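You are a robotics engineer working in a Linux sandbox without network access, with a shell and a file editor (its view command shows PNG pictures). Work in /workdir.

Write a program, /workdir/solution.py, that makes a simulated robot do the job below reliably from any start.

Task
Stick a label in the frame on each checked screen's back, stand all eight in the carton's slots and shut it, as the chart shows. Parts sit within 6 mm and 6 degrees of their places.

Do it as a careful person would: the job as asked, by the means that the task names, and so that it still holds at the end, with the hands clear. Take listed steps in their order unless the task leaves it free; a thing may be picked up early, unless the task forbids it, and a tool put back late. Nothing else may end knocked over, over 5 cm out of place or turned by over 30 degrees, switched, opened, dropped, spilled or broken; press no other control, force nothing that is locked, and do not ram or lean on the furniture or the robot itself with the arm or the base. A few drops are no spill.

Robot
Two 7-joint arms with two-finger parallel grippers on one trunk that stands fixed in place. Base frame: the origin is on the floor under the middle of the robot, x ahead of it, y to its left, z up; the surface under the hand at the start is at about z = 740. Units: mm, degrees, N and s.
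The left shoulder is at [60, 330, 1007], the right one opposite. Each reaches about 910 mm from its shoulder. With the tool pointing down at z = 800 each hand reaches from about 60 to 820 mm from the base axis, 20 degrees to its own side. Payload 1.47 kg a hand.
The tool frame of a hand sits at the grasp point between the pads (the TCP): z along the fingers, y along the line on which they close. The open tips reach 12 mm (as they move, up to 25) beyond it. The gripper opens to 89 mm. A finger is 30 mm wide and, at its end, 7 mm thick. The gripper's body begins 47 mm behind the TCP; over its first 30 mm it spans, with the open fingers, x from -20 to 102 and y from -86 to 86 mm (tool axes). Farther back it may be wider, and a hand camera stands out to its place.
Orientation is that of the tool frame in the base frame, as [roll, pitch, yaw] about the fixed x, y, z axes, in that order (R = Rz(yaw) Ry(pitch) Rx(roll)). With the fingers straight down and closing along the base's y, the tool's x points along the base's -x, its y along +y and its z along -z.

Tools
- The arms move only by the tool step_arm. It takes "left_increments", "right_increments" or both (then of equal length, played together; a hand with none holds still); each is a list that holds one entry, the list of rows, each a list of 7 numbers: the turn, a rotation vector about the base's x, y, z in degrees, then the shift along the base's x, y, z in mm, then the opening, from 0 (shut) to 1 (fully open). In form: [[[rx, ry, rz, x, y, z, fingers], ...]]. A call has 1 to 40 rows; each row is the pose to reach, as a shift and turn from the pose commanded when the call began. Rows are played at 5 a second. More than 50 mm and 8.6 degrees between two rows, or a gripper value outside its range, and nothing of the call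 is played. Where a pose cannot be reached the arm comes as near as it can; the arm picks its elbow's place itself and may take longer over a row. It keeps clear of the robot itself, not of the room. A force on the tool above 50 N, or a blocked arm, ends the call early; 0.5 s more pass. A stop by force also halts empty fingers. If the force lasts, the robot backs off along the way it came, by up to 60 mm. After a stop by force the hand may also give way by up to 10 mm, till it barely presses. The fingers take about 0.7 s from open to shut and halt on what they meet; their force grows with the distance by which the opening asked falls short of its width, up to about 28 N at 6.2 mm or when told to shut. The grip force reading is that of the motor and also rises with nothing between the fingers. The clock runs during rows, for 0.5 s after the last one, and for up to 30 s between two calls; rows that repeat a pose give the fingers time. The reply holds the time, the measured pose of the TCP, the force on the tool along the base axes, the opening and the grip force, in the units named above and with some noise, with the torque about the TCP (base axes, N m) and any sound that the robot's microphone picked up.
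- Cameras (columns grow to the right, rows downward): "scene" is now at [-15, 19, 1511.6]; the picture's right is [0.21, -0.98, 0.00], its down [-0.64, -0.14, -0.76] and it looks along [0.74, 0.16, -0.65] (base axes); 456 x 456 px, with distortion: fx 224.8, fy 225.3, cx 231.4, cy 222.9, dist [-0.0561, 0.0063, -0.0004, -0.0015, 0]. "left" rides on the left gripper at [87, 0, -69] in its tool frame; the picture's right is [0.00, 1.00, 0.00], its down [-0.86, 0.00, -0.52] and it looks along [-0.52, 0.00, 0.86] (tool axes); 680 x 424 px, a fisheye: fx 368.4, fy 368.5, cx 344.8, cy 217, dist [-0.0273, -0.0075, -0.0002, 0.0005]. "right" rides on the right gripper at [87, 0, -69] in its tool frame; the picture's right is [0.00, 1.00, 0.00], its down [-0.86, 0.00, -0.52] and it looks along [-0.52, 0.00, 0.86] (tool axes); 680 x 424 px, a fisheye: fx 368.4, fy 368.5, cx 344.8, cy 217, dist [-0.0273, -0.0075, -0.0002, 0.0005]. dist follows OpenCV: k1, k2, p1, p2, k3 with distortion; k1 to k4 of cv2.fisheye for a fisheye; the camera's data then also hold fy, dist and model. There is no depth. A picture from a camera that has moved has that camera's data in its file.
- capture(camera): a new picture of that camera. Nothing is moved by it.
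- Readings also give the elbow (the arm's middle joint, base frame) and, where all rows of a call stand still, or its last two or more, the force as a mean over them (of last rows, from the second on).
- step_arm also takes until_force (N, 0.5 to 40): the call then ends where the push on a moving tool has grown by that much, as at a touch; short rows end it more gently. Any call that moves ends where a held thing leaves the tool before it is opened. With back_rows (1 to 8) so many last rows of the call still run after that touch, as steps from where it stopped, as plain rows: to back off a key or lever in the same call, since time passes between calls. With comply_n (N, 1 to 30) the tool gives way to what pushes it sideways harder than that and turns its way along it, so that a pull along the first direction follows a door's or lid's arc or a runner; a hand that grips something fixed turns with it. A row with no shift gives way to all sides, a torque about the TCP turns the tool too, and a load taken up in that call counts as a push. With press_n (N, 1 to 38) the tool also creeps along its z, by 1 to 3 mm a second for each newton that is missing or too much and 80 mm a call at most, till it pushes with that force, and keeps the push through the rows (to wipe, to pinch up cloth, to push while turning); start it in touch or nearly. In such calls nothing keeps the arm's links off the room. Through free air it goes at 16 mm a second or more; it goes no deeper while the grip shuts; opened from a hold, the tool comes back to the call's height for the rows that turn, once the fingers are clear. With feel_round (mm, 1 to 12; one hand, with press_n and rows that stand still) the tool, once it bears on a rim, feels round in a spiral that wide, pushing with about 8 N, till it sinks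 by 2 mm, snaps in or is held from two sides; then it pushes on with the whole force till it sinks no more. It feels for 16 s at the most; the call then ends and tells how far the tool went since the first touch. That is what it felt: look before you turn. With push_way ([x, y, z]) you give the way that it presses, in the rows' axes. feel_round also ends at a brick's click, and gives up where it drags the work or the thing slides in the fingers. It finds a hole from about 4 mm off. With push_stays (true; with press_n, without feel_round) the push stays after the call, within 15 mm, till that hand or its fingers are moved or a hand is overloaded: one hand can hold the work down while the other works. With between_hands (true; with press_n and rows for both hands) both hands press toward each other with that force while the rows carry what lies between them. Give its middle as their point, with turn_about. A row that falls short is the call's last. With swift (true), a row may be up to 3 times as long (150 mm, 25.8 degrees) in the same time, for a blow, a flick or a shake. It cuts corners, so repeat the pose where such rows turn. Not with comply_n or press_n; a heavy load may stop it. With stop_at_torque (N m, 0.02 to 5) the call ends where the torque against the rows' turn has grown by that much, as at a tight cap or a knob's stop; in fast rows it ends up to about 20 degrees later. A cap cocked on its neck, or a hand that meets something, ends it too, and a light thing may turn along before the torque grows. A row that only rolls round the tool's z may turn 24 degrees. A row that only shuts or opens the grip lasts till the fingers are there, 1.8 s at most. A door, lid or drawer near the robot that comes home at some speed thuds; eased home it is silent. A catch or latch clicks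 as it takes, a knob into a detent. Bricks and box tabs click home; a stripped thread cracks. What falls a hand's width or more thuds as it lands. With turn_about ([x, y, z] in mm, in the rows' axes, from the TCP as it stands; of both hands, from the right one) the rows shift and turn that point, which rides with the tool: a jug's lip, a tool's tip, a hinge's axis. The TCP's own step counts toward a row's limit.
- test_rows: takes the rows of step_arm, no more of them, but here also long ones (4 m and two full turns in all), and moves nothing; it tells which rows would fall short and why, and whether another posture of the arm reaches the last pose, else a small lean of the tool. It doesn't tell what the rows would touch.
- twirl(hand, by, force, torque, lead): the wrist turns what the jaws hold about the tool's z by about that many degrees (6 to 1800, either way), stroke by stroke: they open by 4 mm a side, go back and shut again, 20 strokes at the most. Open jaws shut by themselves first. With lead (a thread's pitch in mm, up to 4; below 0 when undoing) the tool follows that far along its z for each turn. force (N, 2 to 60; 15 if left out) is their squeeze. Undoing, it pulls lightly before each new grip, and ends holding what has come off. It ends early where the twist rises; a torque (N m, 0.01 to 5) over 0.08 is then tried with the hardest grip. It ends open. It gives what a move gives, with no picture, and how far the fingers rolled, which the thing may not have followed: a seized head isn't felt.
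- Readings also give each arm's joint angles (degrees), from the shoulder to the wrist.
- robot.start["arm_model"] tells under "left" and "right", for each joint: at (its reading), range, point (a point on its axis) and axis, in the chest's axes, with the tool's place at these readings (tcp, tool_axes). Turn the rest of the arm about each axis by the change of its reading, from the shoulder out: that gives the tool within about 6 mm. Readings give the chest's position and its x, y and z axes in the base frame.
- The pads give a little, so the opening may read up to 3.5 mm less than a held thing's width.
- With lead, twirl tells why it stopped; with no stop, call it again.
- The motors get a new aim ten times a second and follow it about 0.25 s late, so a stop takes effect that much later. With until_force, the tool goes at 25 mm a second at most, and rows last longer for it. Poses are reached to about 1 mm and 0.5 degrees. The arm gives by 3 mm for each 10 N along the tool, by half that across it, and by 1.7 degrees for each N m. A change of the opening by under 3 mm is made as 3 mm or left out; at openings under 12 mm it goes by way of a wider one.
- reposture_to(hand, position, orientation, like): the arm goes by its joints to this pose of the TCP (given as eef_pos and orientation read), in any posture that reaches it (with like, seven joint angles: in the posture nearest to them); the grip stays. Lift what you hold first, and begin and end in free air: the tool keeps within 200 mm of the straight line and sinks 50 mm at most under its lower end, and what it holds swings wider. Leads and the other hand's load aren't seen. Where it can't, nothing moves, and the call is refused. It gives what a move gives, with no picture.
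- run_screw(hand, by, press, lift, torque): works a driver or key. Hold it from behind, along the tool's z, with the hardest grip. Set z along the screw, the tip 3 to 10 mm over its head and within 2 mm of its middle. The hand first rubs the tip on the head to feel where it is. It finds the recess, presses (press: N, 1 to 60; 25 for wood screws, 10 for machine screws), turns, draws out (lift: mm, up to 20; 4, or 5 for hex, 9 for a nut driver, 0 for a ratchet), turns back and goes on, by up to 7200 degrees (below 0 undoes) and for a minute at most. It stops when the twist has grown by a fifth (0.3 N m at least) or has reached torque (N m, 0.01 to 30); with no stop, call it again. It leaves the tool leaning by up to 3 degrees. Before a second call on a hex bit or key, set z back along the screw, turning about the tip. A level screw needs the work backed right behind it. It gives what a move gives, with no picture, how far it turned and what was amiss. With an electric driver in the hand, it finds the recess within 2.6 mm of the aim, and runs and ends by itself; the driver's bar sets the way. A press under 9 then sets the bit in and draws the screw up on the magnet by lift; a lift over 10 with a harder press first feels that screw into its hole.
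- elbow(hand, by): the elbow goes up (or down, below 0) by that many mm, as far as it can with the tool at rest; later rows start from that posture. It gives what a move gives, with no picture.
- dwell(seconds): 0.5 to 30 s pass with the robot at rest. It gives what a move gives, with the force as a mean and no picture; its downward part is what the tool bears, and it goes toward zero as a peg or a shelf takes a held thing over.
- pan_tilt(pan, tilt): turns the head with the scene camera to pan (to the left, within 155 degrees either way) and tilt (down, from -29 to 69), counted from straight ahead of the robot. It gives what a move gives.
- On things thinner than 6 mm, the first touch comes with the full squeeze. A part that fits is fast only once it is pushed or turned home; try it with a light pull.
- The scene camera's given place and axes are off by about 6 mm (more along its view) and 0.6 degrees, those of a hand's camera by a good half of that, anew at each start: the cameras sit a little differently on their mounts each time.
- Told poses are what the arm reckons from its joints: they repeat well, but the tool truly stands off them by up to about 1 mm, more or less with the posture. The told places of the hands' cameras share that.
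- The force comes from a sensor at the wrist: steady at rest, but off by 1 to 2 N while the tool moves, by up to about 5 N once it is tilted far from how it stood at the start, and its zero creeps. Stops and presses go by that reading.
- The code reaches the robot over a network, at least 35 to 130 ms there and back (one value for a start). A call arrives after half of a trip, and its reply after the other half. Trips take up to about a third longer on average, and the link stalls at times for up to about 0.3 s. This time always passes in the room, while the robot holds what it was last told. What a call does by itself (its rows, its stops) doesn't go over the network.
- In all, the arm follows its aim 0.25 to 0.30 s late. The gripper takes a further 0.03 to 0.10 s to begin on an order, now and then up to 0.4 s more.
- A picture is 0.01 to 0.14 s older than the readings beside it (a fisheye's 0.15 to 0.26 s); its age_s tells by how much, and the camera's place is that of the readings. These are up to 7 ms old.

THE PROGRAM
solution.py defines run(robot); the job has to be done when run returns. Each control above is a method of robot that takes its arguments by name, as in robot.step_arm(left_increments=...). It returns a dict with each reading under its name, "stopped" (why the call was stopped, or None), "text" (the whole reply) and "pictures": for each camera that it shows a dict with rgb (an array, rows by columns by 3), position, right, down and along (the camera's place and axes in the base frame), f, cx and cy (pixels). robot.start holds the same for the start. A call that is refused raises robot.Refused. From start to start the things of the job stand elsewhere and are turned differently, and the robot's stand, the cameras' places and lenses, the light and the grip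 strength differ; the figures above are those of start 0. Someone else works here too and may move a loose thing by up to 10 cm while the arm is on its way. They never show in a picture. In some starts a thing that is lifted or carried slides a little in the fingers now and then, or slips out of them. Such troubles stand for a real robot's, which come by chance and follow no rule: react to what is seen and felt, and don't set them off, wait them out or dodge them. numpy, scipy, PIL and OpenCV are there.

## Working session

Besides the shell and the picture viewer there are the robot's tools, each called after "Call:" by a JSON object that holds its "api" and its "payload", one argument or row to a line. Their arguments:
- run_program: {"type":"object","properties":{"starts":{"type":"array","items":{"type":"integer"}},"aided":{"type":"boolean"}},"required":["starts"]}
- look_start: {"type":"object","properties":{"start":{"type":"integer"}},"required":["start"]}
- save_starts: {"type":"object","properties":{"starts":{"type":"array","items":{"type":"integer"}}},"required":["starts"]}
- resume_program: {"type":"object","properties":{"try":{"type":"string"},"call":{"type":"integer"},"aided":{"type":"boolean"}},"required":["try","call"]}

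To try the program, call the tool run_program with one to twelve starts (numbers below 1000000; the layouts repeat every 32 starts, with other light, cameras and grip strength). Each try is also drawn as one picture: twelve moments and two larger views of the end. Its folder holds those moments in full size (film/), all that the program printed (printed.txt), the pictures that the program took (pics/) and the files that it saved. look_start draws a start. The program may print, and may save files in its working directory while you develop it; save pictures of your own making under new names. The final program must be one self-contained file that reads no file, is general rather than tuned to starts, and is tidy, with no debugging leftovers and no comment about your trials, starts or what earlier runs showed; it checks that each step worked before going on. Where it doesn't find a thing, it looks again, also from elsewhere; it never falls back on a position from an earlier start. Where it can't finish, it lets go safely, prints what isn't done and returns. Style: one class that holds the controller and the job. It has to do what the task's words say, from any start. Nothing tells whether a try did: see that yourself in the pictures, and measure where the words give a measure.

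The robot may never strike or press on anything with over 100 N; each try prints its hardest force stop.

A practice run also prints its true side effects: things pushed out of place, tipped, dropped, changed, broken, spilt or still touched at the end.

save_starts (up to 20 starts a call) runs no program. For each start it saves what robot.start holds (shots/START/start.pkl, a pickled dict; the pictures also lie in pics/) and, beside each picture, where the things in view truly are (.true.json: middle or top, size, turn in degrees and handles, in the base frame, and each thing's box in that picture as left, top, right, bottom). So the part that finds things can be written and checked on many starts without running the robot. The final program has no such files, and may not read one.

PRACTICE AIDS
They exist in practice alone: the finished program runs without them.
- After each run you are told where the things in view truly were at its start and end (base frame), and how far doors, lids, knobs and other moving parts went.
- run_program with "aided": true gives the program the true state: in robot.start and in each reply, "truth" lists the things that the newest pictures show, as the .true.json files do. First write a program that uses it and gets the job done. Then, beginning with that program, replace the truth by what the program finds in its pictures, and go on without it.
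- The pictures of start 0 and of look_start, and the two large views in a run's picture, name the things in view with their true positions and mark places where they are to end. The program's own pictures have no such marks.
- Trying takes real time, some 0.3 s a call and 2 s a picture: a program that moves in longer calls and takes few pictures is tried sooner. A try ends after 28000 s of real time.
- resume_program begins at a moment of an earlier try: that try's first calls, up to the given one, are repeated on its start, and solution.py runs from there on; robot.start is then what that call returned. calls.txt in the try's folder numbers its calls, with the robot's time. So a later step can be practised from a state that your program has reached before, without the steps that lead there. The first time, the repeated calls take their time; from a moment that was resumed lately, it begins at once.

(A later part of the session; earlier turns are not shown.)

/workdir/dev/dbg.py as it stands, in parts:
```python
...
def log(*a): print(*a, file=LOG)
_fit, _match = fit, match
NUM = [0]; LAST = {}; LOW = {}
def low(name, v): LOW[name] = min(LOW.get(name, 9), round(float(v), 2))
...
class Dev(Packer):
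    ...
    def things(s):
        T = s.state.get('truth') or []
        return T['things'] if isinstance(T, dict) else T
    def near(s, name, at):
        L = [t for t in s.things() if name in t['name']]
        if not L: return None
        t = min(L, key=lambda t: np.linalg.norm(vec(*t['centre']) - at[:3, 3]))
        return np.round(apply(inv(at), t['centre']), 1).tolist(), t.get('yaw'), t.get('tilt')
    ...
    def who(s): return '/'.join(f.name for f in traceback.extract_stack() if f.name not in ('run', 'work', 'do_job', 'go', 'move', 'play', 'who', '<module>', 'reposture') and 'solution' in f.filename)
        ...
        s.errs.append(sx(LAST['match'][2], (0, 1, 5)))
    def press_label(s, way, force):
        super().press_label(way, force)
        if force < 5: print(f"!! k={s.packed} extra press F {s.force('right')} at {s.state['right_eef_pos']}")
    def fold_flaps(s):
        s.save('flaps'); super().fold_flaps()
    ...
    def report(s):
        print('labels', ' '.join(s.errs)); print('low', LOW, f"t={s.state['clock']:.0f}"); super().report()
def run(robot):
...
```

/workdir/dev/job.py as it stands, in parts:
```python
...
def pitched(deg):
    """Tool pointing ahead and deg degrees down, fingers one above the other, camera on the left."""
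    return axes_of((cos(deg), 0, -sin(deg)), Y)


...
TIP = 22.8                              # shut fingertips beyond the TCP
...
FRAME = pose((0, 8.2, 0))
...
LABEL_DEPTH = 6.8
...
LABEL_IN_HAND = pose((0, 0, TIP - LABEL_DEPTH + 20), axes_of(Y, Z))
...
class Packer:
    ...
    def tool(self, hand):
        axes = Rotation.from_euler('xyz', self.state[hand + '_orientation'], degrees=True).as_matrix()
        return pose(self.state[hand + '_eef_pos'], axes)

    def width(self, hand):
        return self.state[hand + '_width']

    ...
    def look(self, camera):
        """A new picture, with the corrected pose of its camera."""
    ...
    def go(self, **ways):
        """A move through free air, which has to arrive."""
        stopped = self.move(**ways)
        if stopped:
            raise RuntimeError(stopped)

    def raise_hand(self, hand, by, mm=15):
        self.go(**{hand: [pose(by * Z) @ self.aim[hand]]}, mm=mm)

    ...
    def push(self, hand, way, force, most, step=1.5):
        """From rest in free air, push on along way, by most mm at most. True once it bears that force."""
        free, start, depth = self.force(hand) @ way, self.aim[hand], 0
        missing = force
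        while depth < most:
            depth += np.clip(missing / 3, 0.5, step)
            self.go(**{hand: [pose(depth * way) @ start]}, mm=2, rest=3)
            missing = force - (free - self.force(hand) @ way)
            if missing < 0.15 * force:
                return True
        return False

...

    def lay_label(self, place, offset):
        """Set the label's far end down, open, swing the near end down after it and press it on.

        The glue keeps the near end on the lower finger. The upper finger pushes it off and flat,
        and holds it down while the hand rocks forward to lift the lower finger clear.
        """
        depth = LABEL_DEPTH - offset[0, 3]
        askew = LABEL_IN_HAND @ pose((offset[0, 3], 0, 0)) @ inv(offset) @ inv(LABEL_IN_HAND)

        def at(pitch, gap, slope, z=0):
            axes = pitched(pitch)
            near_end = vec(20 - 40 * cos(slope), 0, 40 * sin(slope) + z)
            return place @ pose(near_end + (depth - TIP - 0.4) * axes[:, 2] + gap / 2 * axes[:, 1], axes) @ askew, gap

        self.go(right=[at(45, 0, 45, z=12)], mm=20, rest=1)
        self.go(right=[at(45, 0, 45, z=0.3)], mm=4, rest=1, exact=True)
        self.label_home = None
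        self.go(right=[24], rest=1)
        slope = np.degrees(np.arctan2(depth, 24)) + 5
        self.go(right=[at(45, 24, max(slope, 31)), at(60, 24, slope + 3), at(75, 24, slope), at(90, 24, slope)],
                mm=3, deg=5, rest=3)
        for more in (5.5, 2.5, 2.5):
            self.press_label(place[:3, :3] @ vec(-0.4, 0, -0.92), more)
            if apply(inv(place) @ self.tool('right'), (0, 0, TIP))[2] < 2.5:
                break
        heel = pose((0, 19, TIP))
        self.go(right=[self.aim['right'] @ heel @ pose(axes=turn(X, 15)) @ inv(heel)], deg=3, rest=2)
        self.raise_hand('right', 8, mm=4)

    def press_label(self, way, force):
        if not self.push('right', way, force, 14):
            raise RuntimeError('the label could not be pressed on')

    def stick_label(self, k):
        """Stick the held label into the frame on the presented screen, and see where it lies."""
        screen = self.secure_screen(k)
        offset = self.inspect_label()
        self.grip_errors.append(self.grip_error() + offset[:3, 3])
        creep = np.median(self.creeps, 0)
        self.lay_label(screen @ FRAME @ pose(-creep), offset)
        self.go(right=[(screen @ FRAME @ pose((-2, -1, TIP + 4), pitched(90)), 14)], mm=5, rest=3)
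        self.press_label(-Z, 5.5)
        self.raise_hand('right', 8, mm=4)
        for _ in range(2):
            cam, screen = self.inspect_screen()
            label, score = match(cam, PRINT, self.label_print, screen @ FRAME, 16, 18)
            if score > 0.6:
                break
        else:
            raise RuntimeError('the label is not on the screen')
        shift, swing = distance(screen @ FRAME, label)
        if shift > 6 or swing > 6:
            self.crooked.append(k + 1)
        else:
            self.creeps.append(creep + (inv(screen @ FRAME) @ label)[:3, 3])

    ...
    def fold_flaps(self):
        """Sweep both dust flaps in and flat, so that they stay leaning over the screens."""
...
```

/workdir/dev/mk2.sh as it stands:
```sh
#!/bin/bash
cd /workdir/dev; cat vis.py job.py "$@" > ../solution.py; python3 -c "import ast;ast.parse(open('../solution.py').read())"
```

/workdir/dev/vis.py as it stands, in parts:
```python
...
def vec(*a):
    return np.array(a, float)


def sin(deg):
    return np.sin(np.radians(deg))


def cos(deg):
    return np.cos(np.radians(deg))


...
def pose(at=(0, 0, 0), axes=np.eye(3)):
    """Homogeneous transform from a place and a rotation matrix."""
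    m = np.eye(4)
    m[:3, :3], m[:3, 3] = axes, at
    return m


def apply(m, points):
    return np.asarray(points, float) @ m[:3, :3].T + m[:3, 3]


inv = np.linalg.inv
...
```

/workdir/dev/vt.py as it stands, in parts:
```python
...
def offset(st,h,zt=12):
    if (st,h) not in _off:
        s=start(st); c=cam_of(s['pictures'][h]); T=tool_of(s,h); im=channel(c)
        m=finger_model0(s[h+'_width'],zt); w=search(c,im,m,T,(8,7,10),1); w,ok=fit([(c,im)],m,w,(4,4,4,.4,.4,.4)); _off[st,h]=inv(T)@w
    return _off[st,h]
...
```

```bash
cd /workdir/runs; grep '^X' 038_start4/log.txt | cut -c3-; echo; grep '^X' 038_start7/log.txt | cut -c3- | grep -v '^up\|^p2'
```

```text
--- k0 v0 depth 7.3
b90      Fx0.0 Fz0.0 w23.9 ff0.0 aim -4.6,7.6 tcp -4.8,7.6 low -16.8 | t22 c 2.0,8.0 near -16.5 far 20.5
down     Fx0.0 Fz0.3 w23.9 ff0.3 aim -4.9,6.6 tcp -4.8,6.6 low -16.8 | t20 c 2.0,7.0 near -16.8 far 20.8
down     Fx-0.3 Fz1.9 w23.9 ff0.5 aim -5.1,5.6 tcp -4.8,6.3 low -16.8 | t19 c 2.0,7.0 near -16.9 far 20.9
down     Fx0.3 Fz2.4 w23.9 ff0.9 aim -5.4,4.6 tcp -5.3,5.2 low -17.2 | t18 c 2.0,6.0 near -17.0 far 21.0
open     Fx0.1 Fz0.6 w27.2 ff0.1 aim -5.4,4.6 tcp -5.1,4.4 low -18.7 | t0 c 1.0,-0.0 near -19.0 far 21.0
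open     Fx-0.0 Fz0.2 w31.2 ff0.1 aim -5.4,4.6 tcp -5.1,4.4 low -20.7 | t0 c 1.0,-0.0 near -19.0 far 21.0
open     Fx-0.0 Fz0.2 w34.0 ff0.1 aim -5.4,4.6 tcp -5.1,4.4 low -22.1 | t0 c 1.0,-0.0 near -19.0 far 21.0
down     Fx-0.1 Fz0.1 w34.0 ff0.1 aim -5.4,3.6 tcp -5.0,3.5 low -22.0 | t0 c 1.0,-0.0 near -19.0 far 21.0
down     Fx-0.0 Fz0.2 w34.0 ff0.2 aim -5.4,2.6 tcp -4.9,2.4 low -21.9 | t0 c 1.0,-0.0 near -19.0 far 21.0
down     Fx0.1 Fz0.9 w34.4 ff0.3 aim -5.4,1.6 tcp -5.0,1.8 low -22.2 | t0 c 1.0,-0.0 near -19.0 far 21.0
down     Fx0.0 Fz1.8 w34.4 ff0.1 aim -5.4,0.6 tcp -4.9,1.3 low -22.1 | t1 c 1.0,-0.0 near -19.0 far 21.0
down     Fx-0.1 Fz3.5 w34.4 ff0.2 aim -5.4,-0.4 tcp -4.9,0.8 low -22.1 | t1 c 1.0,-1.0 near -19.0 far 21.0
down     Fx-0.3 Fz3.9 w34.4 ff0.2 aim -5.4,-1.4 tcp -4.9,0.9 low -22.1 | t1 c 1.0,-1.0 near -19.0 far 21.0
down     Fx-0.8 Fz5.3 w34.4 ff0.1 aim -5.4,-2.4 tcp -4.8,0.3 low -22.0 | t1 c 1.0,-1.0 near -19.0 far 21.0
up       Fx0.0 Fz-0.0 w34.0 ff0.1 aim -5.4,5.6 tcp -4.9,5.6 low -21.9 | t0 c 1.0,1.0 near -19.0 far 21.0
p2       Fx-0.6 Fz5.2 w14.1 ff0.1 aim -15.5,-2.4 tcp -14.8,0.2 low -21.9 | t1 c 1.0,-1.0 near -19.0 far 21.0
up       Fx0.1 Fz-0.2 w14.1 ff0.1 aim -15.5,5.6 tcp -15.5,5.4 low -22.6 | t0 c 2.0,1.0 near -18.0 far 22.0
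--- k1 v1 depth 8.6
b90      Fx0.0 Fz0.0 w23.9 ff0.1 aim -3.8,8.2 tcp -3.1,8.2 low -15.1 | t24 c 3.8,8.1 near -14.5 far 22.1
down     Fx-0.1 Fz-0.2 w23.9 ff0.0 aim -4.1,7.2 tcp -3.0,7.6 low -15.0 | t23 c 3.8,8.1 near -14.6 far 22.2
down     Fx-0.1 Fz0.6 w23.9 ff0.2 aim -4.3,6.2 tcp -3.1,6.6 low -15.1 | t22 c 3.8,7.1 near -14.7 far 22.3
down     Fx0.5 Fz1.0 w23.9 ff1.0 aim -4.6,5.2 tcp -3.9,6.2 low -15.8 | t21 c 2.8,7.1 near -15.9 far 21.5
down     Fx-0.1 Fz2.8 w24.3 ff0.9 aim -4.8,4.2 tcp -4.0,5.1 low -16.1 | t20 c 2.7,6.1 near -16.1 far 21.5
pressn   Fx-0.2 Fz1.9 w31.2 ff0.1 aim -4.8,4.2 tcp -3.8,0.2 low -19.4 | t2 c 2.8,-1.9 near -17.2 far 22.8
None []
down     Fx-0.7 Fz4.0 w31.2 ff0.2 aim -3.8,-0.8 tcp -3.7,-0.2 low -19.3 | t2 c 3.8,-1.8 near -16.2 far 23.8
up       Fx0.0 Fz-0.3 w31.2 ff0.1 aim -3.8,7.2 tcp -3.9,6.3 low -19.5 | t0 c 2.8,0.1 near -17.2 far 22.8
p2       Fx-0.4 Fz5.1 w14.1 ff0.1 aim -15.5,-1.8 tcp -15.4,-0.3 low -22.4 | t2 c 2.8,-1.9 near -17.2 far 22.8
up       Fx-0.1 Fz-0.2 w14.4 ff0.1 aim -15.5,6.2 tcp -15.5,5.2 low -22.7 | t0 c 2.8,0.1 near -17.2 far 22.8
--- k2 v2 depth 8.1
b90      Fx0.0 Fz0.0 w19.9 ff0.1 aim -5.2,10.1 tcp -5.1,10.1 low -15.0 | t28 c 2.8,8.9 near -14.9 far 20.5
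down     Fx0.1 Fz-0.0 w19.9 ff0.1 aim -5.4,9.1 tcp -5.2,10.1 low -15.1 | t28 c 2.8,8.9 near -14.9 far 20.5
down     Fx-0.1 Fz-0.1 w19.9 ff0.1 aim -5.7,8.1 tcp -5.1,9.0 low -15.0 | t27 c 2.8,8.9 near -15.0 far 20.6
down     Fx-0.0 Fz0.9 w20.3 ff0.5 aim -5.9,7.1 tcp -6.0,7.5 low -16.1 | t25 c 2.8,7.9 near -15.3 far 20.9
down     Fx-0.4 Fz1.8 w20.3 ff0.5 aim -6.1,6.1 tcp -5.9,7.1 low -16.1 | t24 c 2.8,6.9 near -15.5 far 21.1
down     Fx-0.4 Fz2.3 w20.3 ff0.7 aim -6.4,5.1 tcp -5.9,6.8 low -16.1 | t23 c 2.8,6.9 near -15.6 far 21.2
open     Fx-0.1 Fz0.5 w23.2 ff0.0 aim -6.4,5.1 tcp -6.1,5.2 low -17.7 | t0 c 2.8,-0.1 near -17.2 far 22.8
open     Fx0.0 Fz0.0 w27.2 ff0.1 aim -6.4,5.1 tcp -6.1,5.2 low -19.7 | t0 c 2.8,-0.1 near -17.2 far 22.8
open     Fx0.0 Fz0.0 w30.4 ff0.1 aim -6.4,5.1 tcp -6.1,5.2 low -21.3 | t0 c 2.8,-0.1 near -17.2 far 22.8
down     Fx0.1 Fz0.1 w30.4 ff0.0 aim -6.4,4.1 tcp -6.1,4.4 low -21.3 | t0 c 2.8,-0.1 near -17.2 far 22.8
down     Fx0.0 Fz0.0 w30.4 ff0.0 aim -6.4,3.1 tcp -5.8,3.6 low -21.0 | t0 c 2.8,-0.1 near -17.2 far 22.8
down     Fx0.0 Fz-0.1 w30.4 ff0.0 aim -6.4,2.1 tcp -5.9,2.4 low -21.1 | t0 c 2.8,-0.1 near -17.2 far 22.8
down     Fx0.0 Fz0.1 w30.4 ff0.1 aim -6.4,1.1 tcp -6.1,1.4 low -21.3 | t0 c 2.8,-0.1 near -17.2 far 22.8
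down     Fx-0.1 Fz1.0 w30.4 ff0.1 aim -6.4,0.1 tcp -6.0,0.8 low -21.2 | t1 c 2.9,-1.1 near -17.1 far 22.9
down     Fx-0.1 Fz1.9 w30.4 ff0.0 aim -6.4,-0.9 tcp -5.9,0.5 low -21.1 | t1 c 2.9,-1.1 near -17.1 far 22.9
down     Fx-0.4 Fz3.6 w30.4 ff0.0 aim -6.4,-1.9 tcp -5.6,-0.2 low -20.8 | t1 c 2.9,-1.1 near -17.1 far 22.9
down     Fx-0.6 Fz4.4 w30.4 ff0.2 aim -6.3,-2.9 tcp -5.4,-0.4 low -20.6 | t1 c 2.9,-2.1 near -17.1 far 22.9
up       Fx-0.0 Fz-0.2 w30.4 ff0.1 aim -6.4,5.1 tcp -5.9,5.7 low -21.1 | t0 c 2.8,-0.1 near -17.2 far 22.8
p2       Fx-0.4 Fz5.4 w14.4 ff0.0 aim -15.5,-3.9 tcp -14.3,-1.0 low -21.5 | t2 c 2.9,-2.1 near -17.1 far 22.9
up       Fx-0.1 Fz-0.5 w14.4 ff0.0 aim -15.5,4.1 tcp -15.4,4.6 low -22.6 | t0 c 2.8,-0.1 near -17.2 far 22.8
--- k3 v3 depth 7.6
b90      Fx0.0 Fz0.0 w19.9 ff0.1 aim -5.5,9.8 tcp -5.2,9.8 low -15.2 | t26 c 3.0,8.4 near -15.0 far 21.0
down     Fx0.1 Fz0.1 w19.9 ff0.4 aim -5.8,8.8 tcp -5.2,8.9 low -15.2 | t25 c 3.0,8.4 near -15.1 far 21.1
down     Fx-0.2 Fz0.8 w19.9 ff0.7 aim -6.0,7.8 tcp -5.5,8.0 low -15.4 | t23 c 3.0,7.4 near -15.4 far 21.4
down     Fx-0.4 Fz1.6 w19.9 ff1.1 aim -6.3,6.8 tcp -5.5,7.5 low -15.4 | t22 c 3.1,6.4 near -15.4 far 21.6
down     Fx-0.8 Fz2.6 w20.3 ff0.3 aim -6.5,5.8 tcp -5.3,6.5 low -15.5 | t20 c 3.1,5.4 near -15.7 far 21.9
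pressn   Fx-0.3 Fz1.6 w27.2 ff0.1 aim -6.5,5.8 tcp -5.3,0.7 low -18.9 | t2 c 4.1,-1.6 near -15.9 far 24.1
None []
down     Fx-0.7 Fz3.9 w27.2 ff0.1 aim -5.3,-0.3 tcp -5.3,0.5 low -18.9 | t2 c 4.1,-1.6 near -15.9 far 24.1
down     Fx-0.7 Fz5.5 w27.6 ff0.4 aim -5.3,-1.3 tcp -5.2,-0.3 low -19.0 | t1 c 4.1,-1.6 near -15.9 far 24.1
up       Fx-0.1 Fz-0.2 w27.2 ff0.2 aim -5.3,6.7 tcp -5.7,4.9 low -19.3 | t0 c 4.1,0.4 near -15.9 far 24.1
p2       Fx-0.5 Fz5.0 w14.4 ff0.2 aim -15.5,-1.2 tcp -15.1,-0.6 low -22.3 | t2 c 4.1,-2.6 near -15.9 far 24.1
up       Fx-0.1 Fz-0.2 w14.4 ff0.0 aim -15.5,6.8 tcp -16.5,5.1 low -23.7 | t0 c 4.1,0.4 near -15.9 far 24.1

--- k0 v0 depth 5.8
b90      Fx0.0 Fz0.0 w24.0 ff0.1 aim -5.4,6.9 tcp -5.0,7.1 low -17.0 | t20 c 1.3,6.3 near -17.5 far 20.1
down     Fx0.0 Fz-0.1 w24.0 ff0.3 aim -5.7,5.9 tcp -5.0,6.1 low -17.0 | t19 c 1.3,6.3 near -17.6 far 20.2
down     Fx-0.1 Fz0.9 w24.0 ff0.5 aim -5.9,4.9 tcp -4.8,5.4 low -16.8 | t18 c 1.3,5.3 near -17.7 far 20.3
down     Fx-0.2 Fz1.7 w24.0 ff0.8 aim -6.2,3.9 tcp -4.6,4.9 low -16.6 | t17 c 2.3,5.3 near -16.8 far 21.4
down     Fx0.1 Fz2.8 w24.5 ff0.0 aim -6.4,2.9 tcp -5.3,4.0 low -17.5 | t15 c 1.3,4.3 near -18.0 far 20.6
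open     Fx-0.0 Fz0.7 w27.1 ff0.0 aim -6.4,2.9 tcp -5.2,3.1 low -18.7 | t0 c 1.2,-0.7 near -18.8 far 21.2
open     Fx0.1 Fz0.1 w31.2 ff0.1 aim -6.4,2.9 tcp -5.2,3.1 low -20.8 | t0 c 1.2,-0.7 near -18.8 far 21.2
open     Fx0.0 Fz0.1 w34.3 ff0.0 aim -6.4,2.9 tcp -5.2,3.1 low -22.3 | t0 c 1.2,-0.7 near -18.8 far 21.2
down     Fx-0.1 Fz-0.0 w34.3 ff0.1 aim -6.4,1.9 tcp -5.4,2.0 low -22.5 | t0 c 1.2,-0.7 near -18.8 far 21.2
down     Fx-0.1 Fz0.4 w34.3 ff0.1 aim -6.4,0.9 tcp -5.2,1.0 low -22.4 | t0 c 1.2,-0.7 near -18.8 far 21.2
down     Fx0.0 Fz1.4 w34.3 ff0.3 aim -6.4,-0.1 tcp -5.2,0.5 low -22.4 | t0 c 1.2,-0.7 near -18.8 far 21.2
down     Fx-0.0 Fz2.3 w34.3 ff0.5 aim -6.4,-1.1 tcp -5.1,0.2 low -22.3 | t0 c 1.2,-1.7 near -18.8 far 21.2
down     Fx-0.3 Fz3.7 w34.3 ff0.5 aim -6.4,-2.1 tcp -5.0,-0.3 low -22.2 | t0 c 1.2,-1.7 near -18.8 far 21.2
down     Fx-0.3 Fz5.1 w34.3 ff0.1 aim -6.4,-3.1 tcp -5.6,-0.6 low -22.7 | t0 c 0.2,-2.7 near -19.8 far 20.2
--- k1 v1 depth 6.8
b90      Fx0.0 Fz0.0 w24.0 ff0.0 aim -4.9,7.4 tcp -5.2,7.3 low -17.2 | t22 c 1.6,7.6 near -16.9 far 20.1
down     Fx0.0 Fz0.6 w24.0 ff1.0 aim -5.1,6.4 tcp -5.2,6.7 low -17.2 | t21 c 1.7,6.6 near -17.0 far 20.4
down     Fx-0.2 Fz1.3 w24.0 ff0.6 aim -5.4,5.4 tcp -5.2,5.9 low -17.2 | t21 c 1.7,5.6 near -17.0 far 20.4
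down     Fx-0.3 Fz2.0 w24.5 ff0.7 aim -5.6,4.4 tcp -5.3,5.1 low -17.6 | t20 c 1.7,5.6 near -17.1 far 20.5
down     Fx-0.5 Fz3.0 w24.5 ff1.1 aim -5.9,3.4 tcp -5.1,4.3 low -17.3 | t19 c 1.7,4.6 near -17.2 far 20.6
pressn   Fx-0.1 Fz1.6 w31.2 ff0.1 aim -5.9,3.4 tcp -5.5,0.4 low -21.1 | t2 c 1.8,-1.4 near -18.2 far 21.8
None []
down     Fx-0.3 Fz3.4 w31.2 ff0.0 aim -5.5,-0.6 tcp -5.3,-0.3 low -20.9 | t3 c 1.8,-2.4 near -18.2 far 21.8
down     Fx-0.2 Fz4.1 w31.7 ff0.2 aim -5.5,-1.6 tcp -5.1,-0.6 low -20.9 | t3 c 1.8,-2.4 near -18.2 far 21.8
--- k2 v2 depth 6.8
b90      Fx0.0 Fz0.0 w19.9 ff0.0 aim -6.1,9.3 tcp -6.2,9.3 low -16.1 | t26 c 1.7,7.9 near -16.3 far 19.7
down     Fx-0.2 Fz0.7 w20.4 ff0.6 aim -6.4,8.3 tcp -6.4,8.4 low -16.6 | t24 c 1.7,7.9 near -16.6 far 20.0
down     Fx-0.3 Fz1.4 w20.4 ff0.5 aim -6.6,7.3 tcp -6.3,8.0 low -16.5 | t23 c 1.7,6.9 near -16.7 far 20.1
down     Fx-0.4 Fz2.1 w20.4 ff1.0 aim -6.9,6.3 tcp -6.4,7.2 low -16.6 | t22 c 1.7,6.9 near -16.8 far 20.2
open     Fx-0.1 Fz1.1 w23.3 ff0.3 aim -6.9,6.3 tcp -6.4,6.5 low -18.0 | t20 c 0.7,6.9 near -18.1 far 19.5
open     Fx0.1 Fz0.0 w27.1 ff0.1 aim -6.9,6.3 tcp -6.7,6.4 low -20.2 | t20 c -1.3,6.9 near -20.1 far 17.5
open     Fx0.1 Fz-0.0 w30.5 ff0.1 aim -6.9,6.3 tcp -6.7,6.4 low -21.9 | t20 c -3.3,6.9 near -22.1 far 15.5
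down     Fx0.1 Fz-0.2 w30.5 ff0.1 aim -6.9,5.3 tcp -6.7,5.3 low -21.9 | t18 c -3.3,6.9 near -22.3 far 15.7
down     Fx0.1 Fz-0.1 w30.5 ff0.0 aim -6.9,4.3 tcp -6.8,4.1 low -22.0 | t18 c -3.3,5.9 near -22.3 far 15.7
down     Fx0.2 Fz0.3 w30.5 ff0.3 aim -6.9,3.3 tcp -6.7,3.6 low -22.0 | t17 c -3.3,5.9 near -22.4 far 15.8
down     Fx-0.1 Fz1.4 w30.5 ff0.3 aim -6.9,2.3 tcp -6.7,3.1 low -22.0 | t17 c -2.3,4.9 near -21.4 far 16.8
down     Fx-0.4 Fz2.9 w30.5 ff0.4 aim -6.9,1.3 tcp -6.6,2.2 low -21.8 | t15 c -2.3,3.9 near -21.6 far 17.0
down     Fx-0.4 Fz3.8 w30.5 ff0.2 aim -6.9,0.3 tcp -6.3,2.0 low -21.5 | t15 c -2.3,3.9 near -21.6 far 17.0
down     Fx-0.2 Fz4.8 w30.7 ff0.4 aim -6.9,-0.7 tcp -6.2,1.6 low -21.6 | t15 c -2.3,2.9 near -21.6 far 17.0
--- k3 v3 depth 6.9
b90      Fx0.0 Fz0.0 w19.9 ff0.0 aim -6.1,9.4 tcp -5.6,9.5 low -15.6 | t26 c 1.9,8.2 near -16.1 far 19.9
down     Fx-0.1 Fz0.3 w19.9 ff0.9 aim -6.3,8.4 tcp -5.7,8.6 low -15.7 | t25 c 1.9,7.2 near -16.2 far 20.0
down     Fx-0.3 Fz1.1 w20.4 ff0.4 aim -6.6,7.4 tcp -5.9,8.3 low -16.1 | t24 c 1.9,7.2 near -16.4 far 20.2
down     Fx-0.5 Fz1.8 w20.4 ff1.1 aim -6.8,6.4 tcp -5.9,7.4 low -16.1 | t22 c 1.9,6.2 near -16.6 far 20.4
down     Fx-0.1 Fz2.3 w20.9 ff1.9 aim -7.1,5.4 tcp -6.8,6.1 low -17.3 | t17 c 1.9,5.2 near -17.2 far 21.0
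pressn   Fx-0.0 Fz1.0 w26.9 ff0.0 aim -7.1,5.4 tcp -6.7,0.9 low -20.2 | t1 c 1.9,-1.8 near -18.1 far 21.9
None []
down     Fx-0.4 Fz3.8 w26.9 ff0.0 aim -6.7,-0.1 tcp -6.6,0.5 low -20.0 | t1 c 1.9,-1.8 near -18.1 far 21.9
down     Fx-0.2 Fz5.1 w26.9 ff0.4 aim -6.7,-1.1 tcp -6.0,-0.1 low -19.5 | t1 c 0.9,-1.8 near -19.1 far 20.9
```

```bash
cd /workdir/dev; cp job.py job_v3.py; python3 - <<'EOF'
s=open('job.py').read()
a=s.index("    def lay_label(self, place, offset):"); b=s.index("    def stick_label(self, k):")
new='''    def lay_label(self, place, offset):
        """Set the label's far end down, open, swing the near end down after it and press it on.

        The glue keeps the near end on the lower finger. It comes off when the fingers open
        further while the upper one bears on the label.
        """
        depth = LABEL_DEPTH - offset[0, 3]
        askew = LABEL_IN_HAND @ pose((offset[0, 3], 0, 0)) @ inv(offset) @ inv(LABEL_IN_HAND)

        def at(pitch, gap, slope, z=0):
            axes = pitched(pitch)
            near_end = vec(20 - 40 * cos(slope), 0, 40 * sin(slope) + z)
            return place @ pose(near_end + (depth - TIP - 0.4) * axes[:, 2] + gap / 2 * axes[:, 1], axes) @ askew, gap

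        self.go(right=[at(45, 0, 45, z=12)], mm=20, rest=1)
        self.go(right=[at(45, 0, 45, z=0.3)], mm=4, rest=1, exact=True)
        self.label_home = None
        self.go(right=[24], rest=1)
        slope = np.degrees(np.arctan2(depth, 24)) + 5
        self.go(right=[at(45, 24, max(slope, 31)), at(60, 24, slope + 3), at(75, 24, slope)], mm=3, deg=5)
        for force in (3.2, 3.2, 4, 5):
            self.go(right=[at(90, 24, slope)], mm=3, deg=5, rest=3)
            if not self.push('right', place[:3, :3] @ vec(-0.25, 0, -1), force, 40 * sin(slope) - depth - 2):
                break
            self.go(right=[32], rest=1)
            self.raise_hand('right', 3)
        self.press_label(place @ pose(-15.5 * X))

    def press_label(self, place):
        """Press with both fingertips, a little apart, on either side of a place."""
        self.go(right=[(place @ pose((0, 0, TIP + 5), pitched(90)), 14)], mm=5, rest=3)
        if not self.push('right', -Z, 5.5, 14):
            raise RuntimeError('the label could not be pressed on')
        self.raise_hand('right', 8, mm=4)

'''
s=s[:a]+new+s[b:]
s=s.replace('''        self.go(right=[(screen @ FRAME @ pose((-2, -1, TIP + 4), pitched(90)), 14)], mm=5, rest=3)
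        self.press_label(-Z, 5.5)
        self.raise_hand('right', 8, mm=4)
''','''        self.press_label(screen @ FRAME @ pose((-2, -1, 0)))
''')
s=s.replace('''            depth += np.clip(missing / 3, 0.5, step)
''','''            depth = min(most, depth + np.clip(missing / 3, 0.5, step))
''')
open('job.py','w').write(s)
d=open('dbg.py').read()
a=d.index("    def press_label(s, way, force):"); b=d.index("    def fold_flaps(s):")
d=d[:a]+'''    def lay_label(s, place, offset):
        s.place, s.trace = place, [f'd{LABEL_DEPTH - offset[0, 3]:.1f}']
        super().lay_label(place, offset)
        log('X', *s.trace); s.rounds.append(str(sum(t.startswith('T') for t in s.trace) - 1))
    rounds = []
    def push(s, hand, way, force, most, step=1.5):
        F0 = s.force(hand)
        r = super().push(hand, way, force, most, step)
        if 'lay_label' in s.who():
            tip = apply(inv(s.place) @ s.tool('right'), (0, 0, 23.2)); m = ''
            if s.things() and TRUTH:
                s.look('right'); c, yaw, t = s.near('label', s.place); m = f' t{t} far{c[0] + 20 * cos(t):.1f}'
            s.trace.append(f"{'T' if r else 'n'} F{(s.force(hand) - F0)[2]:.1f} z{tip[2]:.1f} w{s.width(hand)}{m} |")
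        return r
'''+d[b:]
d=d.replace("NUM = [0];","TRUTH = True\nNUM = [0];").replace("print('labels', ' '.join(s.errs));","print('labels', ' '.join(s.errs), 'rounds', ''.join(s.rounds));")
open('dbg.py','w').write(d)
EOF
./mk2.sh dbg.py
```

```text
(no output)
```

Call:
{"api": "run_program", "payload": {
  "starts": [4,7,36,39],
  "aided": true
}}

```text
start 4: the program ran to its end; ended at 882 s after 602 calls; force stops 0; side effects: lcd label is still touched; picture: runs/039_start4/film.png
truly, at the start (base frame, mm): checked screen middle [405.0, 230.0, 783.0], turned 0.0 degrees; stock label middle [487.0, -228.0, 815.0], turned -90.0 degrees; checked screen middle [435.0, 230.0, 783.0], turned 0.0 degrees; stock label middle [487.0, -260.0, 815.0], turned -90.0 degrees; checked screen middle [465.0, 230.0, 783.0], turned 0.0 degrees; stock label middle [487.0, -292.0, 815.0], turned -90.0 degrees; checked screen middle [495.0, 230.0, 783.0], turned 0.0 degrees; stock label middle [487.0, -324.0, 815.0], turned -90.0 degrees; checked screen middle [525.0, 230.0, 783.0], turned 0.0 degrees; stock label middle [487.0, -356.0, 815.0], turned -90.0 degrees; checked screen middle [555.0, 230.0, 783.0], turned 0.0 degrees; stock label middle [487.0, -388.0, 815.0], turned -90.0 degrees; checked screen middle [585.0, 230.0, 783.0], turned 0.0 degrees; stock label middle [487.0, -420.0, 815.0], turned -90.0 degrees; checked screen middle [615.0, 230.0, 783.0], turned 0.0 degrees; stock label middle [487.0, -452.0, 815.0], turned -90.0 degrees
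truly, at the end (base frame, mm): checked screen middle [609.0, -51.0, 781.0], turned -180.0 degrees; stock label middle [424.0, -88.0, 978.0], turned -94.0 degrees; checked screen middle [595.0, -49.0, 781.0], turned 180.0 degrees; stock label middle [518.0, -50.0, 789.0], turned 97.0 degrees; checked screen middle [579.0, -50.0, 781.0], turned -180.0 degrees; stock label middle [532.0, -50.0, 790.0], turned 90.0 degrees; checked screen middle [564.0, -50.0, 781.0], turned -180.0 degrees; stock label middle [547.0, -50.0, 789.0], turned -90.0 degrees; checked screen middle [549.0, -49.0, 781.0], turned -180.0 degrees; stock label middle [562.0, -52.0, 790.0], turned 94.0 degrees; checked screen middle [534.0, -50.0, 781.0], turned -180.0 degrees; stock label middle [577.0, -49.0, 791.0], turned -74.0 degrees; checked screen middle [520.0, -50.0, 781.0], turned -179.0 degrees; stock label middle [594.0, -51.0, 791.0], turned 151.0 degrees; checked screen middle [615.0, 229.0, 783.0], turned 93.0 degrees; stock label middle [607.0, -52.0, 788.0], turned 87.0 degrees
!! t=124 k=1 pick_label/pick_label row 3 (right hand): the held thing left the tool; th [] w 8.0 0.4 at [[468.8, -419.1, 891.4]]
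!! t=784 k=7 pick_label/pick_label row 4 (right hand): the held thing left the tool; th [] w 8.0 0.4 at [[465.5, -229.3, 897.6]]
Stopped: the label is not on the screen.
labels [1.2 -1.1 -2.5] [1.5 1.5 -2] [-0.7 1.8 0] [1.2 0 -0.5] [0.5 -0.7 0.5] [-0.5 -0.2 -1.5] [0.2 -0.5 -0.5] rounds 11111211
low {'MAT': 1.0, 'other': 0.88, 'RACK_ROW': 0.75, 'LABEL_ROW': 1.0, 'LABEL': 0.95, 'SCREEN_TOP': 0.63, 'SCREEN': 0.66, 'match': 0.46} t=882
Not done: 1 screens have no label; 1 screens are not in their slots; the dust flaps are not folded in; the lid is not shut.

start 7: the program ran to its end; ended at 107 s after 69 calls; force stops 0; side effects: none; picture: runs/039_start7/film.png
truly, at the start (base frame, mm): checked screen middle [405.0, 380.0, 783.0], turned 0.0 degrees; stock label middle [487.0, -78.0, 815.0], turned -90.0 degrees; checked screen middle [435.0, 380.0, 783.0], turned 0.0 degrees; stock label middle [487.0, -110.0, 815.0], turned -90.0 degrees; checked screen middle [465.0, 380.0, 783.0], turned 0.0 degrees; stock label middle [487.0, -142.0, 815.0], turned -90.0 degrees; checked screen middle [495.0, 380.0, 783.0], turned 0.0 degrees; stock label middle [487.0, -174.0, 815.0], turned -90.0 degrees; checked screen middle [525.0, 380.0, 783.0], turned 0.0 degrees; stock label middle [487.0, -206.0, 815.0], turned -90.0 degrees; checked screen middle [555.0, 380.0, 783.0], turned 0.0 degrees; stock label middle [487.0, -238.0, 815.0], turned -90.0 degrees; checked screen middle [585.0, 380.0, 783.0], turned 0.0 degrees; stock label middle [487.0, -270.0, 815.0], turned -90.0 degrees; checked screen middle [615.0, 380.0, 783.0], turned 0.0 degrees; stock label middle [487.0, -302.0, 815.0], turned -90.0 degrees
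truly, at the end (base frame, mm): checked screen middle [405.0, 380.0, 783.0], turned -180.0 degrees; stock label middle [487.0, -78.0, 815.0], turned -90.0 degrees; checked screen middle [435.0, 380.0, 783.0], turned 0.0 degrees; stock label middle [487.0, -110.0, 815.0], turned -90.0 degrees; checked screen middle [465.0, 380.0, 783.0], turned 0.0 degrees; stock label middle [487.0, -142.0, 815.0], turned -90.0 degrees; checked screen middle [495.0, 380.0, 783.0], turned 0.0 degrees; stock label middle [487.0, -174.0, 815.0], turned -90.0 degrees; checked screen middle [525.0, 380.0, 783.0], turned 0.0 degrees; stock label middle [487.0, -206.0, 815.0], turned -90.0 degrees; checked screen middle [555.0, 380.0, 783.0], turned 0.0 degrees; stock label middle [487.0, -238.0, 815.0], turned -90.0 degrees; checked screen middle [585.0, 380.0, 783.0], turned 0.0 degrees; stock label middle [487.0, -270.0, 815.0], turned -90.0 degrees; checked screen middle [615.0, 380.0, 783.0], turned 0.0 degrees; stock label middle [404.0, 369.0, 778.0], turned 90.0 degrees
Stopped: the label is not on the screen.
labels  rounds 0
low {'MAT': 0.7, 'other': 1.0, 'RACK_ROW': 0.61, 'LABEL_ROW': 0.99, 'LABEL': 0.98, 'SCREEN_TOP': 0.63, 'SCREEN': 0.69, 'match': 0.58} t=107
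Not done: 8 screens have no label; 8 screens are not in their slots; the dust flaps are not folded in; the lid is not shut.

start 36: the program ran to its end; ended at 1011 s after 684 calls; force stops 0; side effects: none; picture: runs/039_start36/film.png
truly, at the start (base frame, mm): checked screen middle [405.0, 230.0, 783.0], turned 0.0 degrees; stock label middle [487.0, -228.0, 815.0], turned -90.0 degrees; checked screen middle [435.0, 230.0, 783.0], turned 0.0 degrees; stock label middle [487.0, -260.0, 815.0], turned -90.0 degrees; checked screen middle [465.0, 230.0, 783.0], turned 0.0 degrees; stock label middle [487.0, -292.0, 815.0], turned -90.0 degrees; checked screen middle [495.0, 230.0, 783.0], turned 0.0 degrees; stock label middle [487.0, -324.0, 815.0], turned -90.0 degrees; checked screen middle [525.0, 230.0, 783.0], turned 0.0 degrees; stock label middle [487.0, -356.0, 815.0], turned -90.0 degrees; checked screen middle [555.0, 230.0, 783.0], turned 0.0 degrees; stock label middle [487.0, -388.0, 815.0], turned -90.0 degrees; checked screen middle [585.0, 230.0, 783.0], turned 0.0 degrees; stock label middle [487.0, -420.0, 815.0], turned -90.0 degrees; checked screen middle [615.0, 230.0, 783.0], turned 0.0 degrees; stock label middle [487.0, -452.0, 815.0], turned -90.0 degrees
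truly, at the end (base frame, mm): checked screen middle [610.0, -48.0, 781.0], turned -5.0 degrees; stock label middle [504.0, -47.0, 790.0], turned 90.0 degrees; checked screen middle [595.0, -48.0, 781.0], turned -5.0 degrees; stock label middle [518.0, -47.0, 790.0], turned -90.0 degrees; checked screen middle [580.0, -47.0, 781.0], turned -5.0 degrees; stock label middle [533.0, -49.0, 789.0], turned 89.0 degrees; checked screen middle [565.0, -47.0, 781.0], turned -5.0 degrees; stock label middle [548.0, -47.0, 791.0], turned 91.0 degrees; checked screen middle [550.0, -46.0, 781.0], turned -5.0 degrees; checked screen middle [535.0, -48.0, 781.0], turned -5.0 degrees; checked screen middle [520.0, -46.0, 781.0], turned -15.0 degrees; checked screen middle [506.0, -48.0, 781.0], turned -5.0 degrees; slotted screen carton left dust flap middle [555.0, 17.0, 824.0], turned to 1.0 degrees (shut 0.0, open 150.0); slotted screen carton lid middle [558.0, -49.0, 826.0], turned to -0.0 degrees (shut 0.0, open 175.0); slotted screen carton tuck flap middle [490.0, -49.0, 815.0], turned to 4.5 degrees (shut 4.0, open 90.0); slotted screen carton right dust flap middle [555.0, -115.0, 824.0], turned to 1.0 degrees (shut 0.0, open 150.0)
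truly, parts that move: slotted screen carton left dust flap turns from 0 (shut) to 150 (open) degrees: 1 at the start, 1 to 1 on the way, 1 at the end; slotted screen carton lid turns from 0 (shut) to 175 (open) degrees: -0 at the start, -0 to -0 on the way, -0 at the end; slotted screen carton tuck flap turns from 4 (shut) to 90 (open) degrees: 4.5 at the start, 4.5 to 4.5 on the way, 4.5 at the end; slotted screen carton right dust flap turns from 0 (shut) to 150 (open) degrees: 1 at the start, 1 to 1 on the way, 1 at the end
!! t=16 k=0 pick_label/pick_label row 3 (right hand): the held thing left the tool; th [] w 16.3 0.5 at [[469.6, -451.3, 891.0]]
!! t=207 k=1 stow_screen/lower_screen row 3 (left hand): F changed by as much as was asked [] w 2.9 14.4 at [[594.9, -85.6, 906.0]]
!! t=562 k=4 stow_screen/lower_screen row 3 (left hand): F changed by as much as was asked [] w 2.9 14.4 at [[550.2, -86.6, 907.4]]
!! t=794 k=6 stow_screen/lower_screen row 4 (left hand): F changed by as much as was asked [] w 2.9 14.4 at [[520.9, -85.3, 906.4]]
labels [1 0.3 0.5] [1 -0.3 -1] [0.7 0.3 0.5] [1 -0.1 -1.5] [-0.1 1.8 -1] [0.5 -0.3 -0.5] [0.2 0 -0.5] [-1 0.2 -2] rounds 11121112
low {'MAT': 1.0, 'other': 0.81, 'RACK_ROW': 0.81, 'LABEL_ROW': 0.98, 'LABEL': 0.96, 'SCREEN_TOP': 0.64, 'SCREEN': 0.69, 'match': 0.93} t=1011
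All eight screens are labelled and packed, and the carton is shut.

start 39: the program ran to its end; ended at 955 s after 631 calls; force stops 0; side effects: none; picture: runs/039_start39/film.png
truly, at the start (base frame, mm): checked screen middle [405.0, 380.0, 783.0], turned 0.0 degrees; stock label middle [487.0, -78.0, 815.0], turned -90.0 degrees; checked screen middle [435.0, 380.0, 783.0], turned 0.0 degrees; stock label middle [487.0, -110.0, 815.0], turned -90.0 degrees; checked screen middle [465.0, 380.0, 783.0], turned 0.0 degrees; stock label middle [487.0, -142.0, 815.0], turned -90.0 degrees; checked screen middle [495.0, 380.0, 783.0], turned 0.0 degrees; stock label middle [487.0, -174.0, 815.0], turned -90.0 degrees; checked screen middle [525.0, 380.0, 783.0], turned 0.0 degrees; stock label middle [487.0, -206.0, 815.0], turned -90.0 degrees; checked screen middle [555.0, 380.0, 783.0], turned 0.0 degrees; stock label middle [487.0, -238.0, 815.0], turned -90.0 degrees; checked screen middle [585.0, 380.0, 783.0], turned 0.0 degrees; stock label middle [487.0, -270.0, 815.0], turned -90.0 degrees; checked screen middle [615.0, 380.0, 783.0], turned 0.0 degrees; stock label middle [487.0, -302.0, 815.0], turned -90.0 degrees
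truly, at the end (base frame, mm): checked screen middle [610.0, 97.0, 781.0], turned 7.0 degrees; stock label middle [504.0, 97.0, 790.0], turned -89.0 degrees; checked screen middle [595.0, 98.0, 781.0], turned 7.0 degrees; stock label middle [518.0, 97.0, 789.0], turned 93.0 degrees; checked screen middle [581.0, 99.0, 781.0], turned 7.0 degrees; checked screen middle [566.0, 98.0, 781.0], turned 7.0 degrees; stock label middle [548.0, 100.0, 790.0], turned -67.0 degrees; checked screen middle [550.0, 99.0, 781.0], turned 7.0 degrees; stock label middle [564.0, 97.0, 790.0], turned -154.0 degrees; checked screen middle [535.0, 98.0, 781.0], turned 7.0 degrees; checked screen middle [520.0, 99.0, 781.0], turned 7.0 degrees; checked screen middle [506.0, 97.0, 781.0], turned 7.0 degrees; slotted screen carton left dust flap middle [555.0, 166.0, 824.0], turned to 1.0 degrees (shut 0.0, open 150.0); slotted screen carton lid middle [557.0, 100.0, 826.0], turned to -0.0 degrees (shut 0.0, open 175.0); slotted screen carton tuck flap middle [490.0, 100.0, 815.0], turned to 4.5 degrees (shut 4.0, open 90.0); slotted screen carton right dust flap middle [555.0, 34.0, 824.0], turned to 1.0 degrees (shut 0.0, open 150.0)
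truly, parts that move: slotted screen carton left dust flap turns from 0 (shut) to 150 (open) degrees: 1 at the start, 1 to 1 on the way, 1 at the end; slotted screen carton lid turns from 0 (shut) to 175 (open) degrees: -0 at the start, -0 to -0 on the way, -0 at the end; slotted screen carton tuck flap turns from 4 (shut) to 90 (open) degrees: 4.5 at the start, 4.5 to 4.5 on the way, 4.5 at the end; slotted screen carton right dust flap turns from 0 (shut) to 150 (open) degrees: 1 at the start, 1 to 1 on the way, 1 at the end
!! t=103 k=0 stow_screen/lower_screen row 4 (left hand): F changed by as much as was asked [] w 2.8 14.4 at [[610.0, 58.6, 905.3]]
!! t=114 k=0 stow_screen/secure_screen/inspect_screen slide [1 -4.2 6.6]
!! t=482 k=4 stick_label/stick_label/secure_screen/inspect_screen slide [1.1 -4.2 6.8]
labels [-1.1 2.1 -4] [-0.5 0.5 -1] [-0.3 1.5 0.5] [0.5 0.8 0] [-1.5 0.8 -0.5] [0.4 1.3 0.5] [1.8 -1 -0.5] [0 0.3 0] rounds 11112101
low {'MAT': 1.0, 'other': 0.81, 'RACK_ROW': 0.75, 'LABEL_ROW': 0.99, 'LABEL': 0.95, 'SCREEN_TOP': 0.63, 'SCREEN': 0.72, 'match': 0.91} t=955
All eight screens are labelled and packed, and the carton is shut.
```

```bash
cd /workdir/runs; for r in 039_start4 039_start7 039_start36 039_start39; do echo $r; grep '^X' $r/log.txt | cut -c3-; done; grep -A30 'fit .* SCREEN ' 039_start7/log.txt | grep 'lay_label' | cut -c1-200 | sed 's/stick_label\///g' | head -30
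```

```text
039_start4
d7.6 T F3.2 z3.8 w24.3 t17 far20.7 | n F0.1 z2.4 w24.3 t1 far21.5 | T F5.3 z-0.3 w14.1 t2 far21.5 |
d8.6 T F3.4 z4.8 w24.3 t19 far21.0 | n F0.3 z2.1 w24.3 t0 far22.1 | T F5.5 z-0.6 w14.4 t1 far23.1 |
d7.5 T F3.4 z4.0 w24.3 t17 far20.4 | n F0.0 z2.1 w24.3 t0 far20.3 | T F5.3 z-0.8 w14.4 t1 far20.3 |
d7.6 T F3.5 z4.5 w24.3 t14 far21.5 | n F0.0 z2.8 w23.6 t0 far22.1 | T F5.6 z0.1 w13.7 t2 far22.1 |
d7.3 T F3.6 z4.1 w24.3 t16 far20.9 | n F0.2 z2.2 w23.6 t0 far21.8 | T F5.4 z-1.0 w13.7 t2 far21.8 |
d8.0 T F2.7 z5.1 w23.9 t19 far21.0 | T F3.4 z3.9 w24.9 t17 far21.2 | n F0.6 z1.7 w23.6 t0 far21.1 | T F5.2 z-0.3 w13.7 t1 far21.1 |
d7.6 T F2.9 z4.0 w24.3 t15 far21.3 | n F-0.0 z2.2 w23.6 t1 far21.0 | T F4.7 z-0.3 w14.4 t2 far21.0 |
d7.5 T F3.5 z3.9 w24.3 t18 far20.8 | n F0.1 z2.2 w24.3 t0 far20.8 | T F5.5 z-1.1 w14.4 t1 far20.8 |
039_start7
d7.3 n F0.0 z1.8 w24.0 t0 far33.0 | T F5.6 z-0.9 w13.9 t2 far33.0 |
039_start36
d7.6 T F3.6 z5.3 w24.5 t19 far20.2 | n F0.3 z2.7 w24.5 t0 far20.3 | T F5.4 z0.1 w14.4 t1 far19.3 |
d8.1 T F2.9 z4.9 w24.5 t19 far20.1 | n F0.9 z1.9 w24.5 t0 far20.2 | T F5.1 z0.1 w14.4 t1 far20.2 |
d9.3 T F3.8 z4.7 w24.5 t20 far20.7 | n F0.0 z2.8 w24.5 t0 far20.9 | T F5.6 z-0.1 w14.4 t1 far21.0 |
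d9.2 T F3.5 z5.6 w24.5 t22 far20.0 | T F3.4 z5.0 w24.7 t20 far20.3 | n F1.0 z2.6 w23.5 t1 far21.5 | T F5.6 z-0.1 w13.7 t2 far21.5 |
d9.0 T F3.4 z4.5 w24.5 t20 far19.7 | n F0.1 z2.4 w24.5 t0 far20.9 | T F5.1 z-0.6 w14.4 t2 far20.9 |
d8.3 T F3.2 z4.4 w24.5 t18 far20.8 | n F1.0 z2.0 w24.5 t1 far20.8 | T F5.6 z-0.1 w14.4 t1 far20.8 |
d7.3 T F2.9 z4.2 w24.5 t12 far20.7 | n F0.8 z2.4 w23.5 t0 far21.1 | T F5.0 z0.4 w14.4 t1 far21.1 |
d6.6 T F2.8 z5.1 w24.0 t17 far19.4 | T F3.5 z4.5 w24.5 t16 far19.5 | n F0.6 z2.4 w23.5 t1 far20.3 | T F5.1 z0.2 w13.7 t2 far20.3 |
039_start39
d6.6 T F2.8 z4.7 w24.4 t16 far20.4 | n F0.5 z2.3 w24.4 t3 far20.2 | T F4.8 z0.3 w14.4 t1 far20.2 |
d7.3 T F3.2 z3.6 w24.4 t14 far19.9 | n F0.4 z2.2 w23.6 t0 far20.5 | T F5.5 z-0.7 w13.6 t2 far20.4 |
d5.8 T F2.9 z5.6 w24.0 t17 far20.4 | n F2.1 z2.6 w24.4 t1 far20.3 | T F4.8 z0.4 w14.4 t1 far20.3 |
d7.8 T F3.7 z4.5 w24.4 t18 far20.9 | n F0.4 z2.2 w24.4 t0 far20.9 | T F5.2 z-0.0 w14.4 t1 far20.9 |
d7.3 T F2.9 z5.0 w24.0 t18 far19.1 | T F2.6 z4.8 w24.4 t18 far19.1 | n F0.2 z2.2 w23.6 t0 far19.1 | T F5.5 z-0.4 w13.6 t2 far19.1 |
d5.5 T F3.3 z4.2 w24.4 t13 far20.7 | n F1.1 z2.0 w24.4 t0 far21.2 | T F5.3 z-0.3 w14.4 t2 far21.1 |
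d5.5 n F2.2 z3.1 w24.4 t9 far21.1 | T F5.6 z-0.8 w14.4 t2 far23.3 |
d6.6 T F3.4 z3.0 w24.8 t9 far20.6 | n F0.3 z2.3 w23.6 t0 far20.8 | T F5.0 z0.4 w13.6 t1 far20.8 |
t=41.8 lay_label/lay_label right [408.4, -59.3, 981.6] err [0.1 0.3 -0.4 -0.2 0.2 0.1] F [-0.4  1.4 -1.1] w 0.5 q [109, -38, -51, 146, -83, 65, 14]
t=43.5 lay_label/lay_label right [409.0, -60.0, 968.7] err [-0.7 -0.1 0.9 -0.1 0.2 0.1] F [-0.9  1.3 -0.8] w 0.5 q [110, -37, -53, 147, -84, 63, 16]
t=44.7 lay_label/lay_label right [409.0, -59.9, 968.9] err [-0.6 0 0.7 0.4 0.1 0.1] F [-0.73  1.45 -0.96] w 24.0 q [110, -37, -53, 147, -84, 63, 15]
t=47.0 lay_label/lay_label right [418.6, -59.1, 963.2] err [0.3 0.3 -0.1 0.3 0.1 0] F [0.1 0.4 0.1] w 24.0 q [122, -41, -68, 130, -55, 68, -11]
t=48.9 lay_label/lay_label right [423.0, -60.0, 960.0] err [-0.5 0.1 0.4 0 -0.2 0] F [-0.14  0.    0.37] w 24.0 q [131, -43, -78, 119, -43, 76, -20]
t=50.3 lay_label/lay_label/push/push right [422.9, -60.0, 959.0] err [-0.6 0.3 0.4 0 -0.2 0] F [-0.01 -0.03  0.48] w 24.0 q [131, -43, -78, 119, -43, 75, -20]
t=51.8 lay_label/lay_label/push/push right [422.9, -59.8, 957.9] err [-0.4 0.5 0.5 0 -0.2 0] F [-0.01 -0.05  0.34] w 24.0 q [131, -43, -78, 119, -43, 75, -20]
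t=53.3 lay_label/lay_label/push/push right [421.9, -60.0, 956.9] err [-0.6 -0.2 0.4 0 -0.2 0] F [-0.12  0.02  0.23] w 24.0 q [131, -43, -78, 120, -43, 75, -20]
t=54.7 lay_label/lay_label/push/push right [421.7, -60.1, 955.9] err [-0.7 -0.2 0.3 0 -0.2 0] F [-0.08  0.13  0.36] w 24.0 q [131, -43, -78, 120, -43, 75, -20]
t=56.2 lay_label/lay_label/push/push right [421.9, -60.1, 954.6] err [-0.7 0.3 0.5 0 -0.2 -0.1] F [-0.03  0.18  0.41] w 24.0 q [131, -43, -78, 120, -43, 75, -20]
t=57.6 lay_label/lay_label/push/push right [422.0, -60.1, 954.6] err [-0.7 0.5 0.2 0 -0.2 0] F [0.   0.19 0.4 ] w 24.0 q [131, -43, -78, 120, -43, 75, -20]
t=59.4 lay_label/lay_label/press_label right [412.9, -60.2, 956.9] err [-0.5 0.4 0.5 0.1 0.1 0] F [-0.18  0.12  0.29] w 13.9 q [130, -43, -77, 120, -43, 76, -19]
t=60.9 lay_label/lay_label/press_label/push/push right [412.9, -60.4, 956.0] err [-0.7 0.4 -0.1 0.1 0.1 0] F [0.   0.07 0.35] w 13.9 q [130, -43, -77, 121, -43, 76, -19]
t=62.4 lay_label/lay_label/press_label/push/push right [413.1, -60.1, 954.2] err [-0.4 0.6 0.2 0.1 0.1 0] F [0.14 0.16 1.01] w 13.9 q [131, -43, -77, 121, -43, 76, -18]
t=63.9 lay_label/lay_label/press_label/push/push right [412.4, -60.1, 953.3] err [-0.4 -0.1 -0.4 0 0.1 0] F [0.5  0.08 2.24] w 13.9 q [130, -43, -77, 121, -44, 76, -18]
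t=65.4 lay_label/lay_label/press_label/push/push right [412.7, -59.8, 952.6] err [-0.1 0.2 -0.9 0 0.2 0] F [ 0.24 -0.38  3.77] w 13.9 q [130, -43, -77, 121, -44, 75, -18]
t=66.8 lay_label/lay_label/press_label/push/push right [412.9, -59.7, 952.4] err [0 0.4 -1.4 0 0.2 0] F [-0.07 -0.82  4.6 ] w 13.9 q [131, -43, -77, 121, -44, 75, -18]
t=68.3 lay_label/lay_label/press_label/push/push right [412.8, -59.7, 952.4] err [0 0.3 -1.9 0 0.2 0] F [-0.14 -1.    4.75] w 13.9 q [131, -43, -77, 121, -44, 75, -18]
t=69.7 lay_label/lay_label/press_label/push/push right [413.0, -59.3, 951.9] err [0.4 0.5 -1.9 0 0.2 0] F [-0.53 -1.26  5.87] w 13.9 q [131, -43, -77, 121, -44, 75, -18]
t=71.0 lay_label/lay_label/press_label/raise_hand right [411.8, -59.9, 957.5] err [-0.2 -0.7 0.5 0.1 0.1 0] F [ 0.1 -0.1  0.3] w 13.9 q [130, -43, -77, 120, -43, 76, -19]
```

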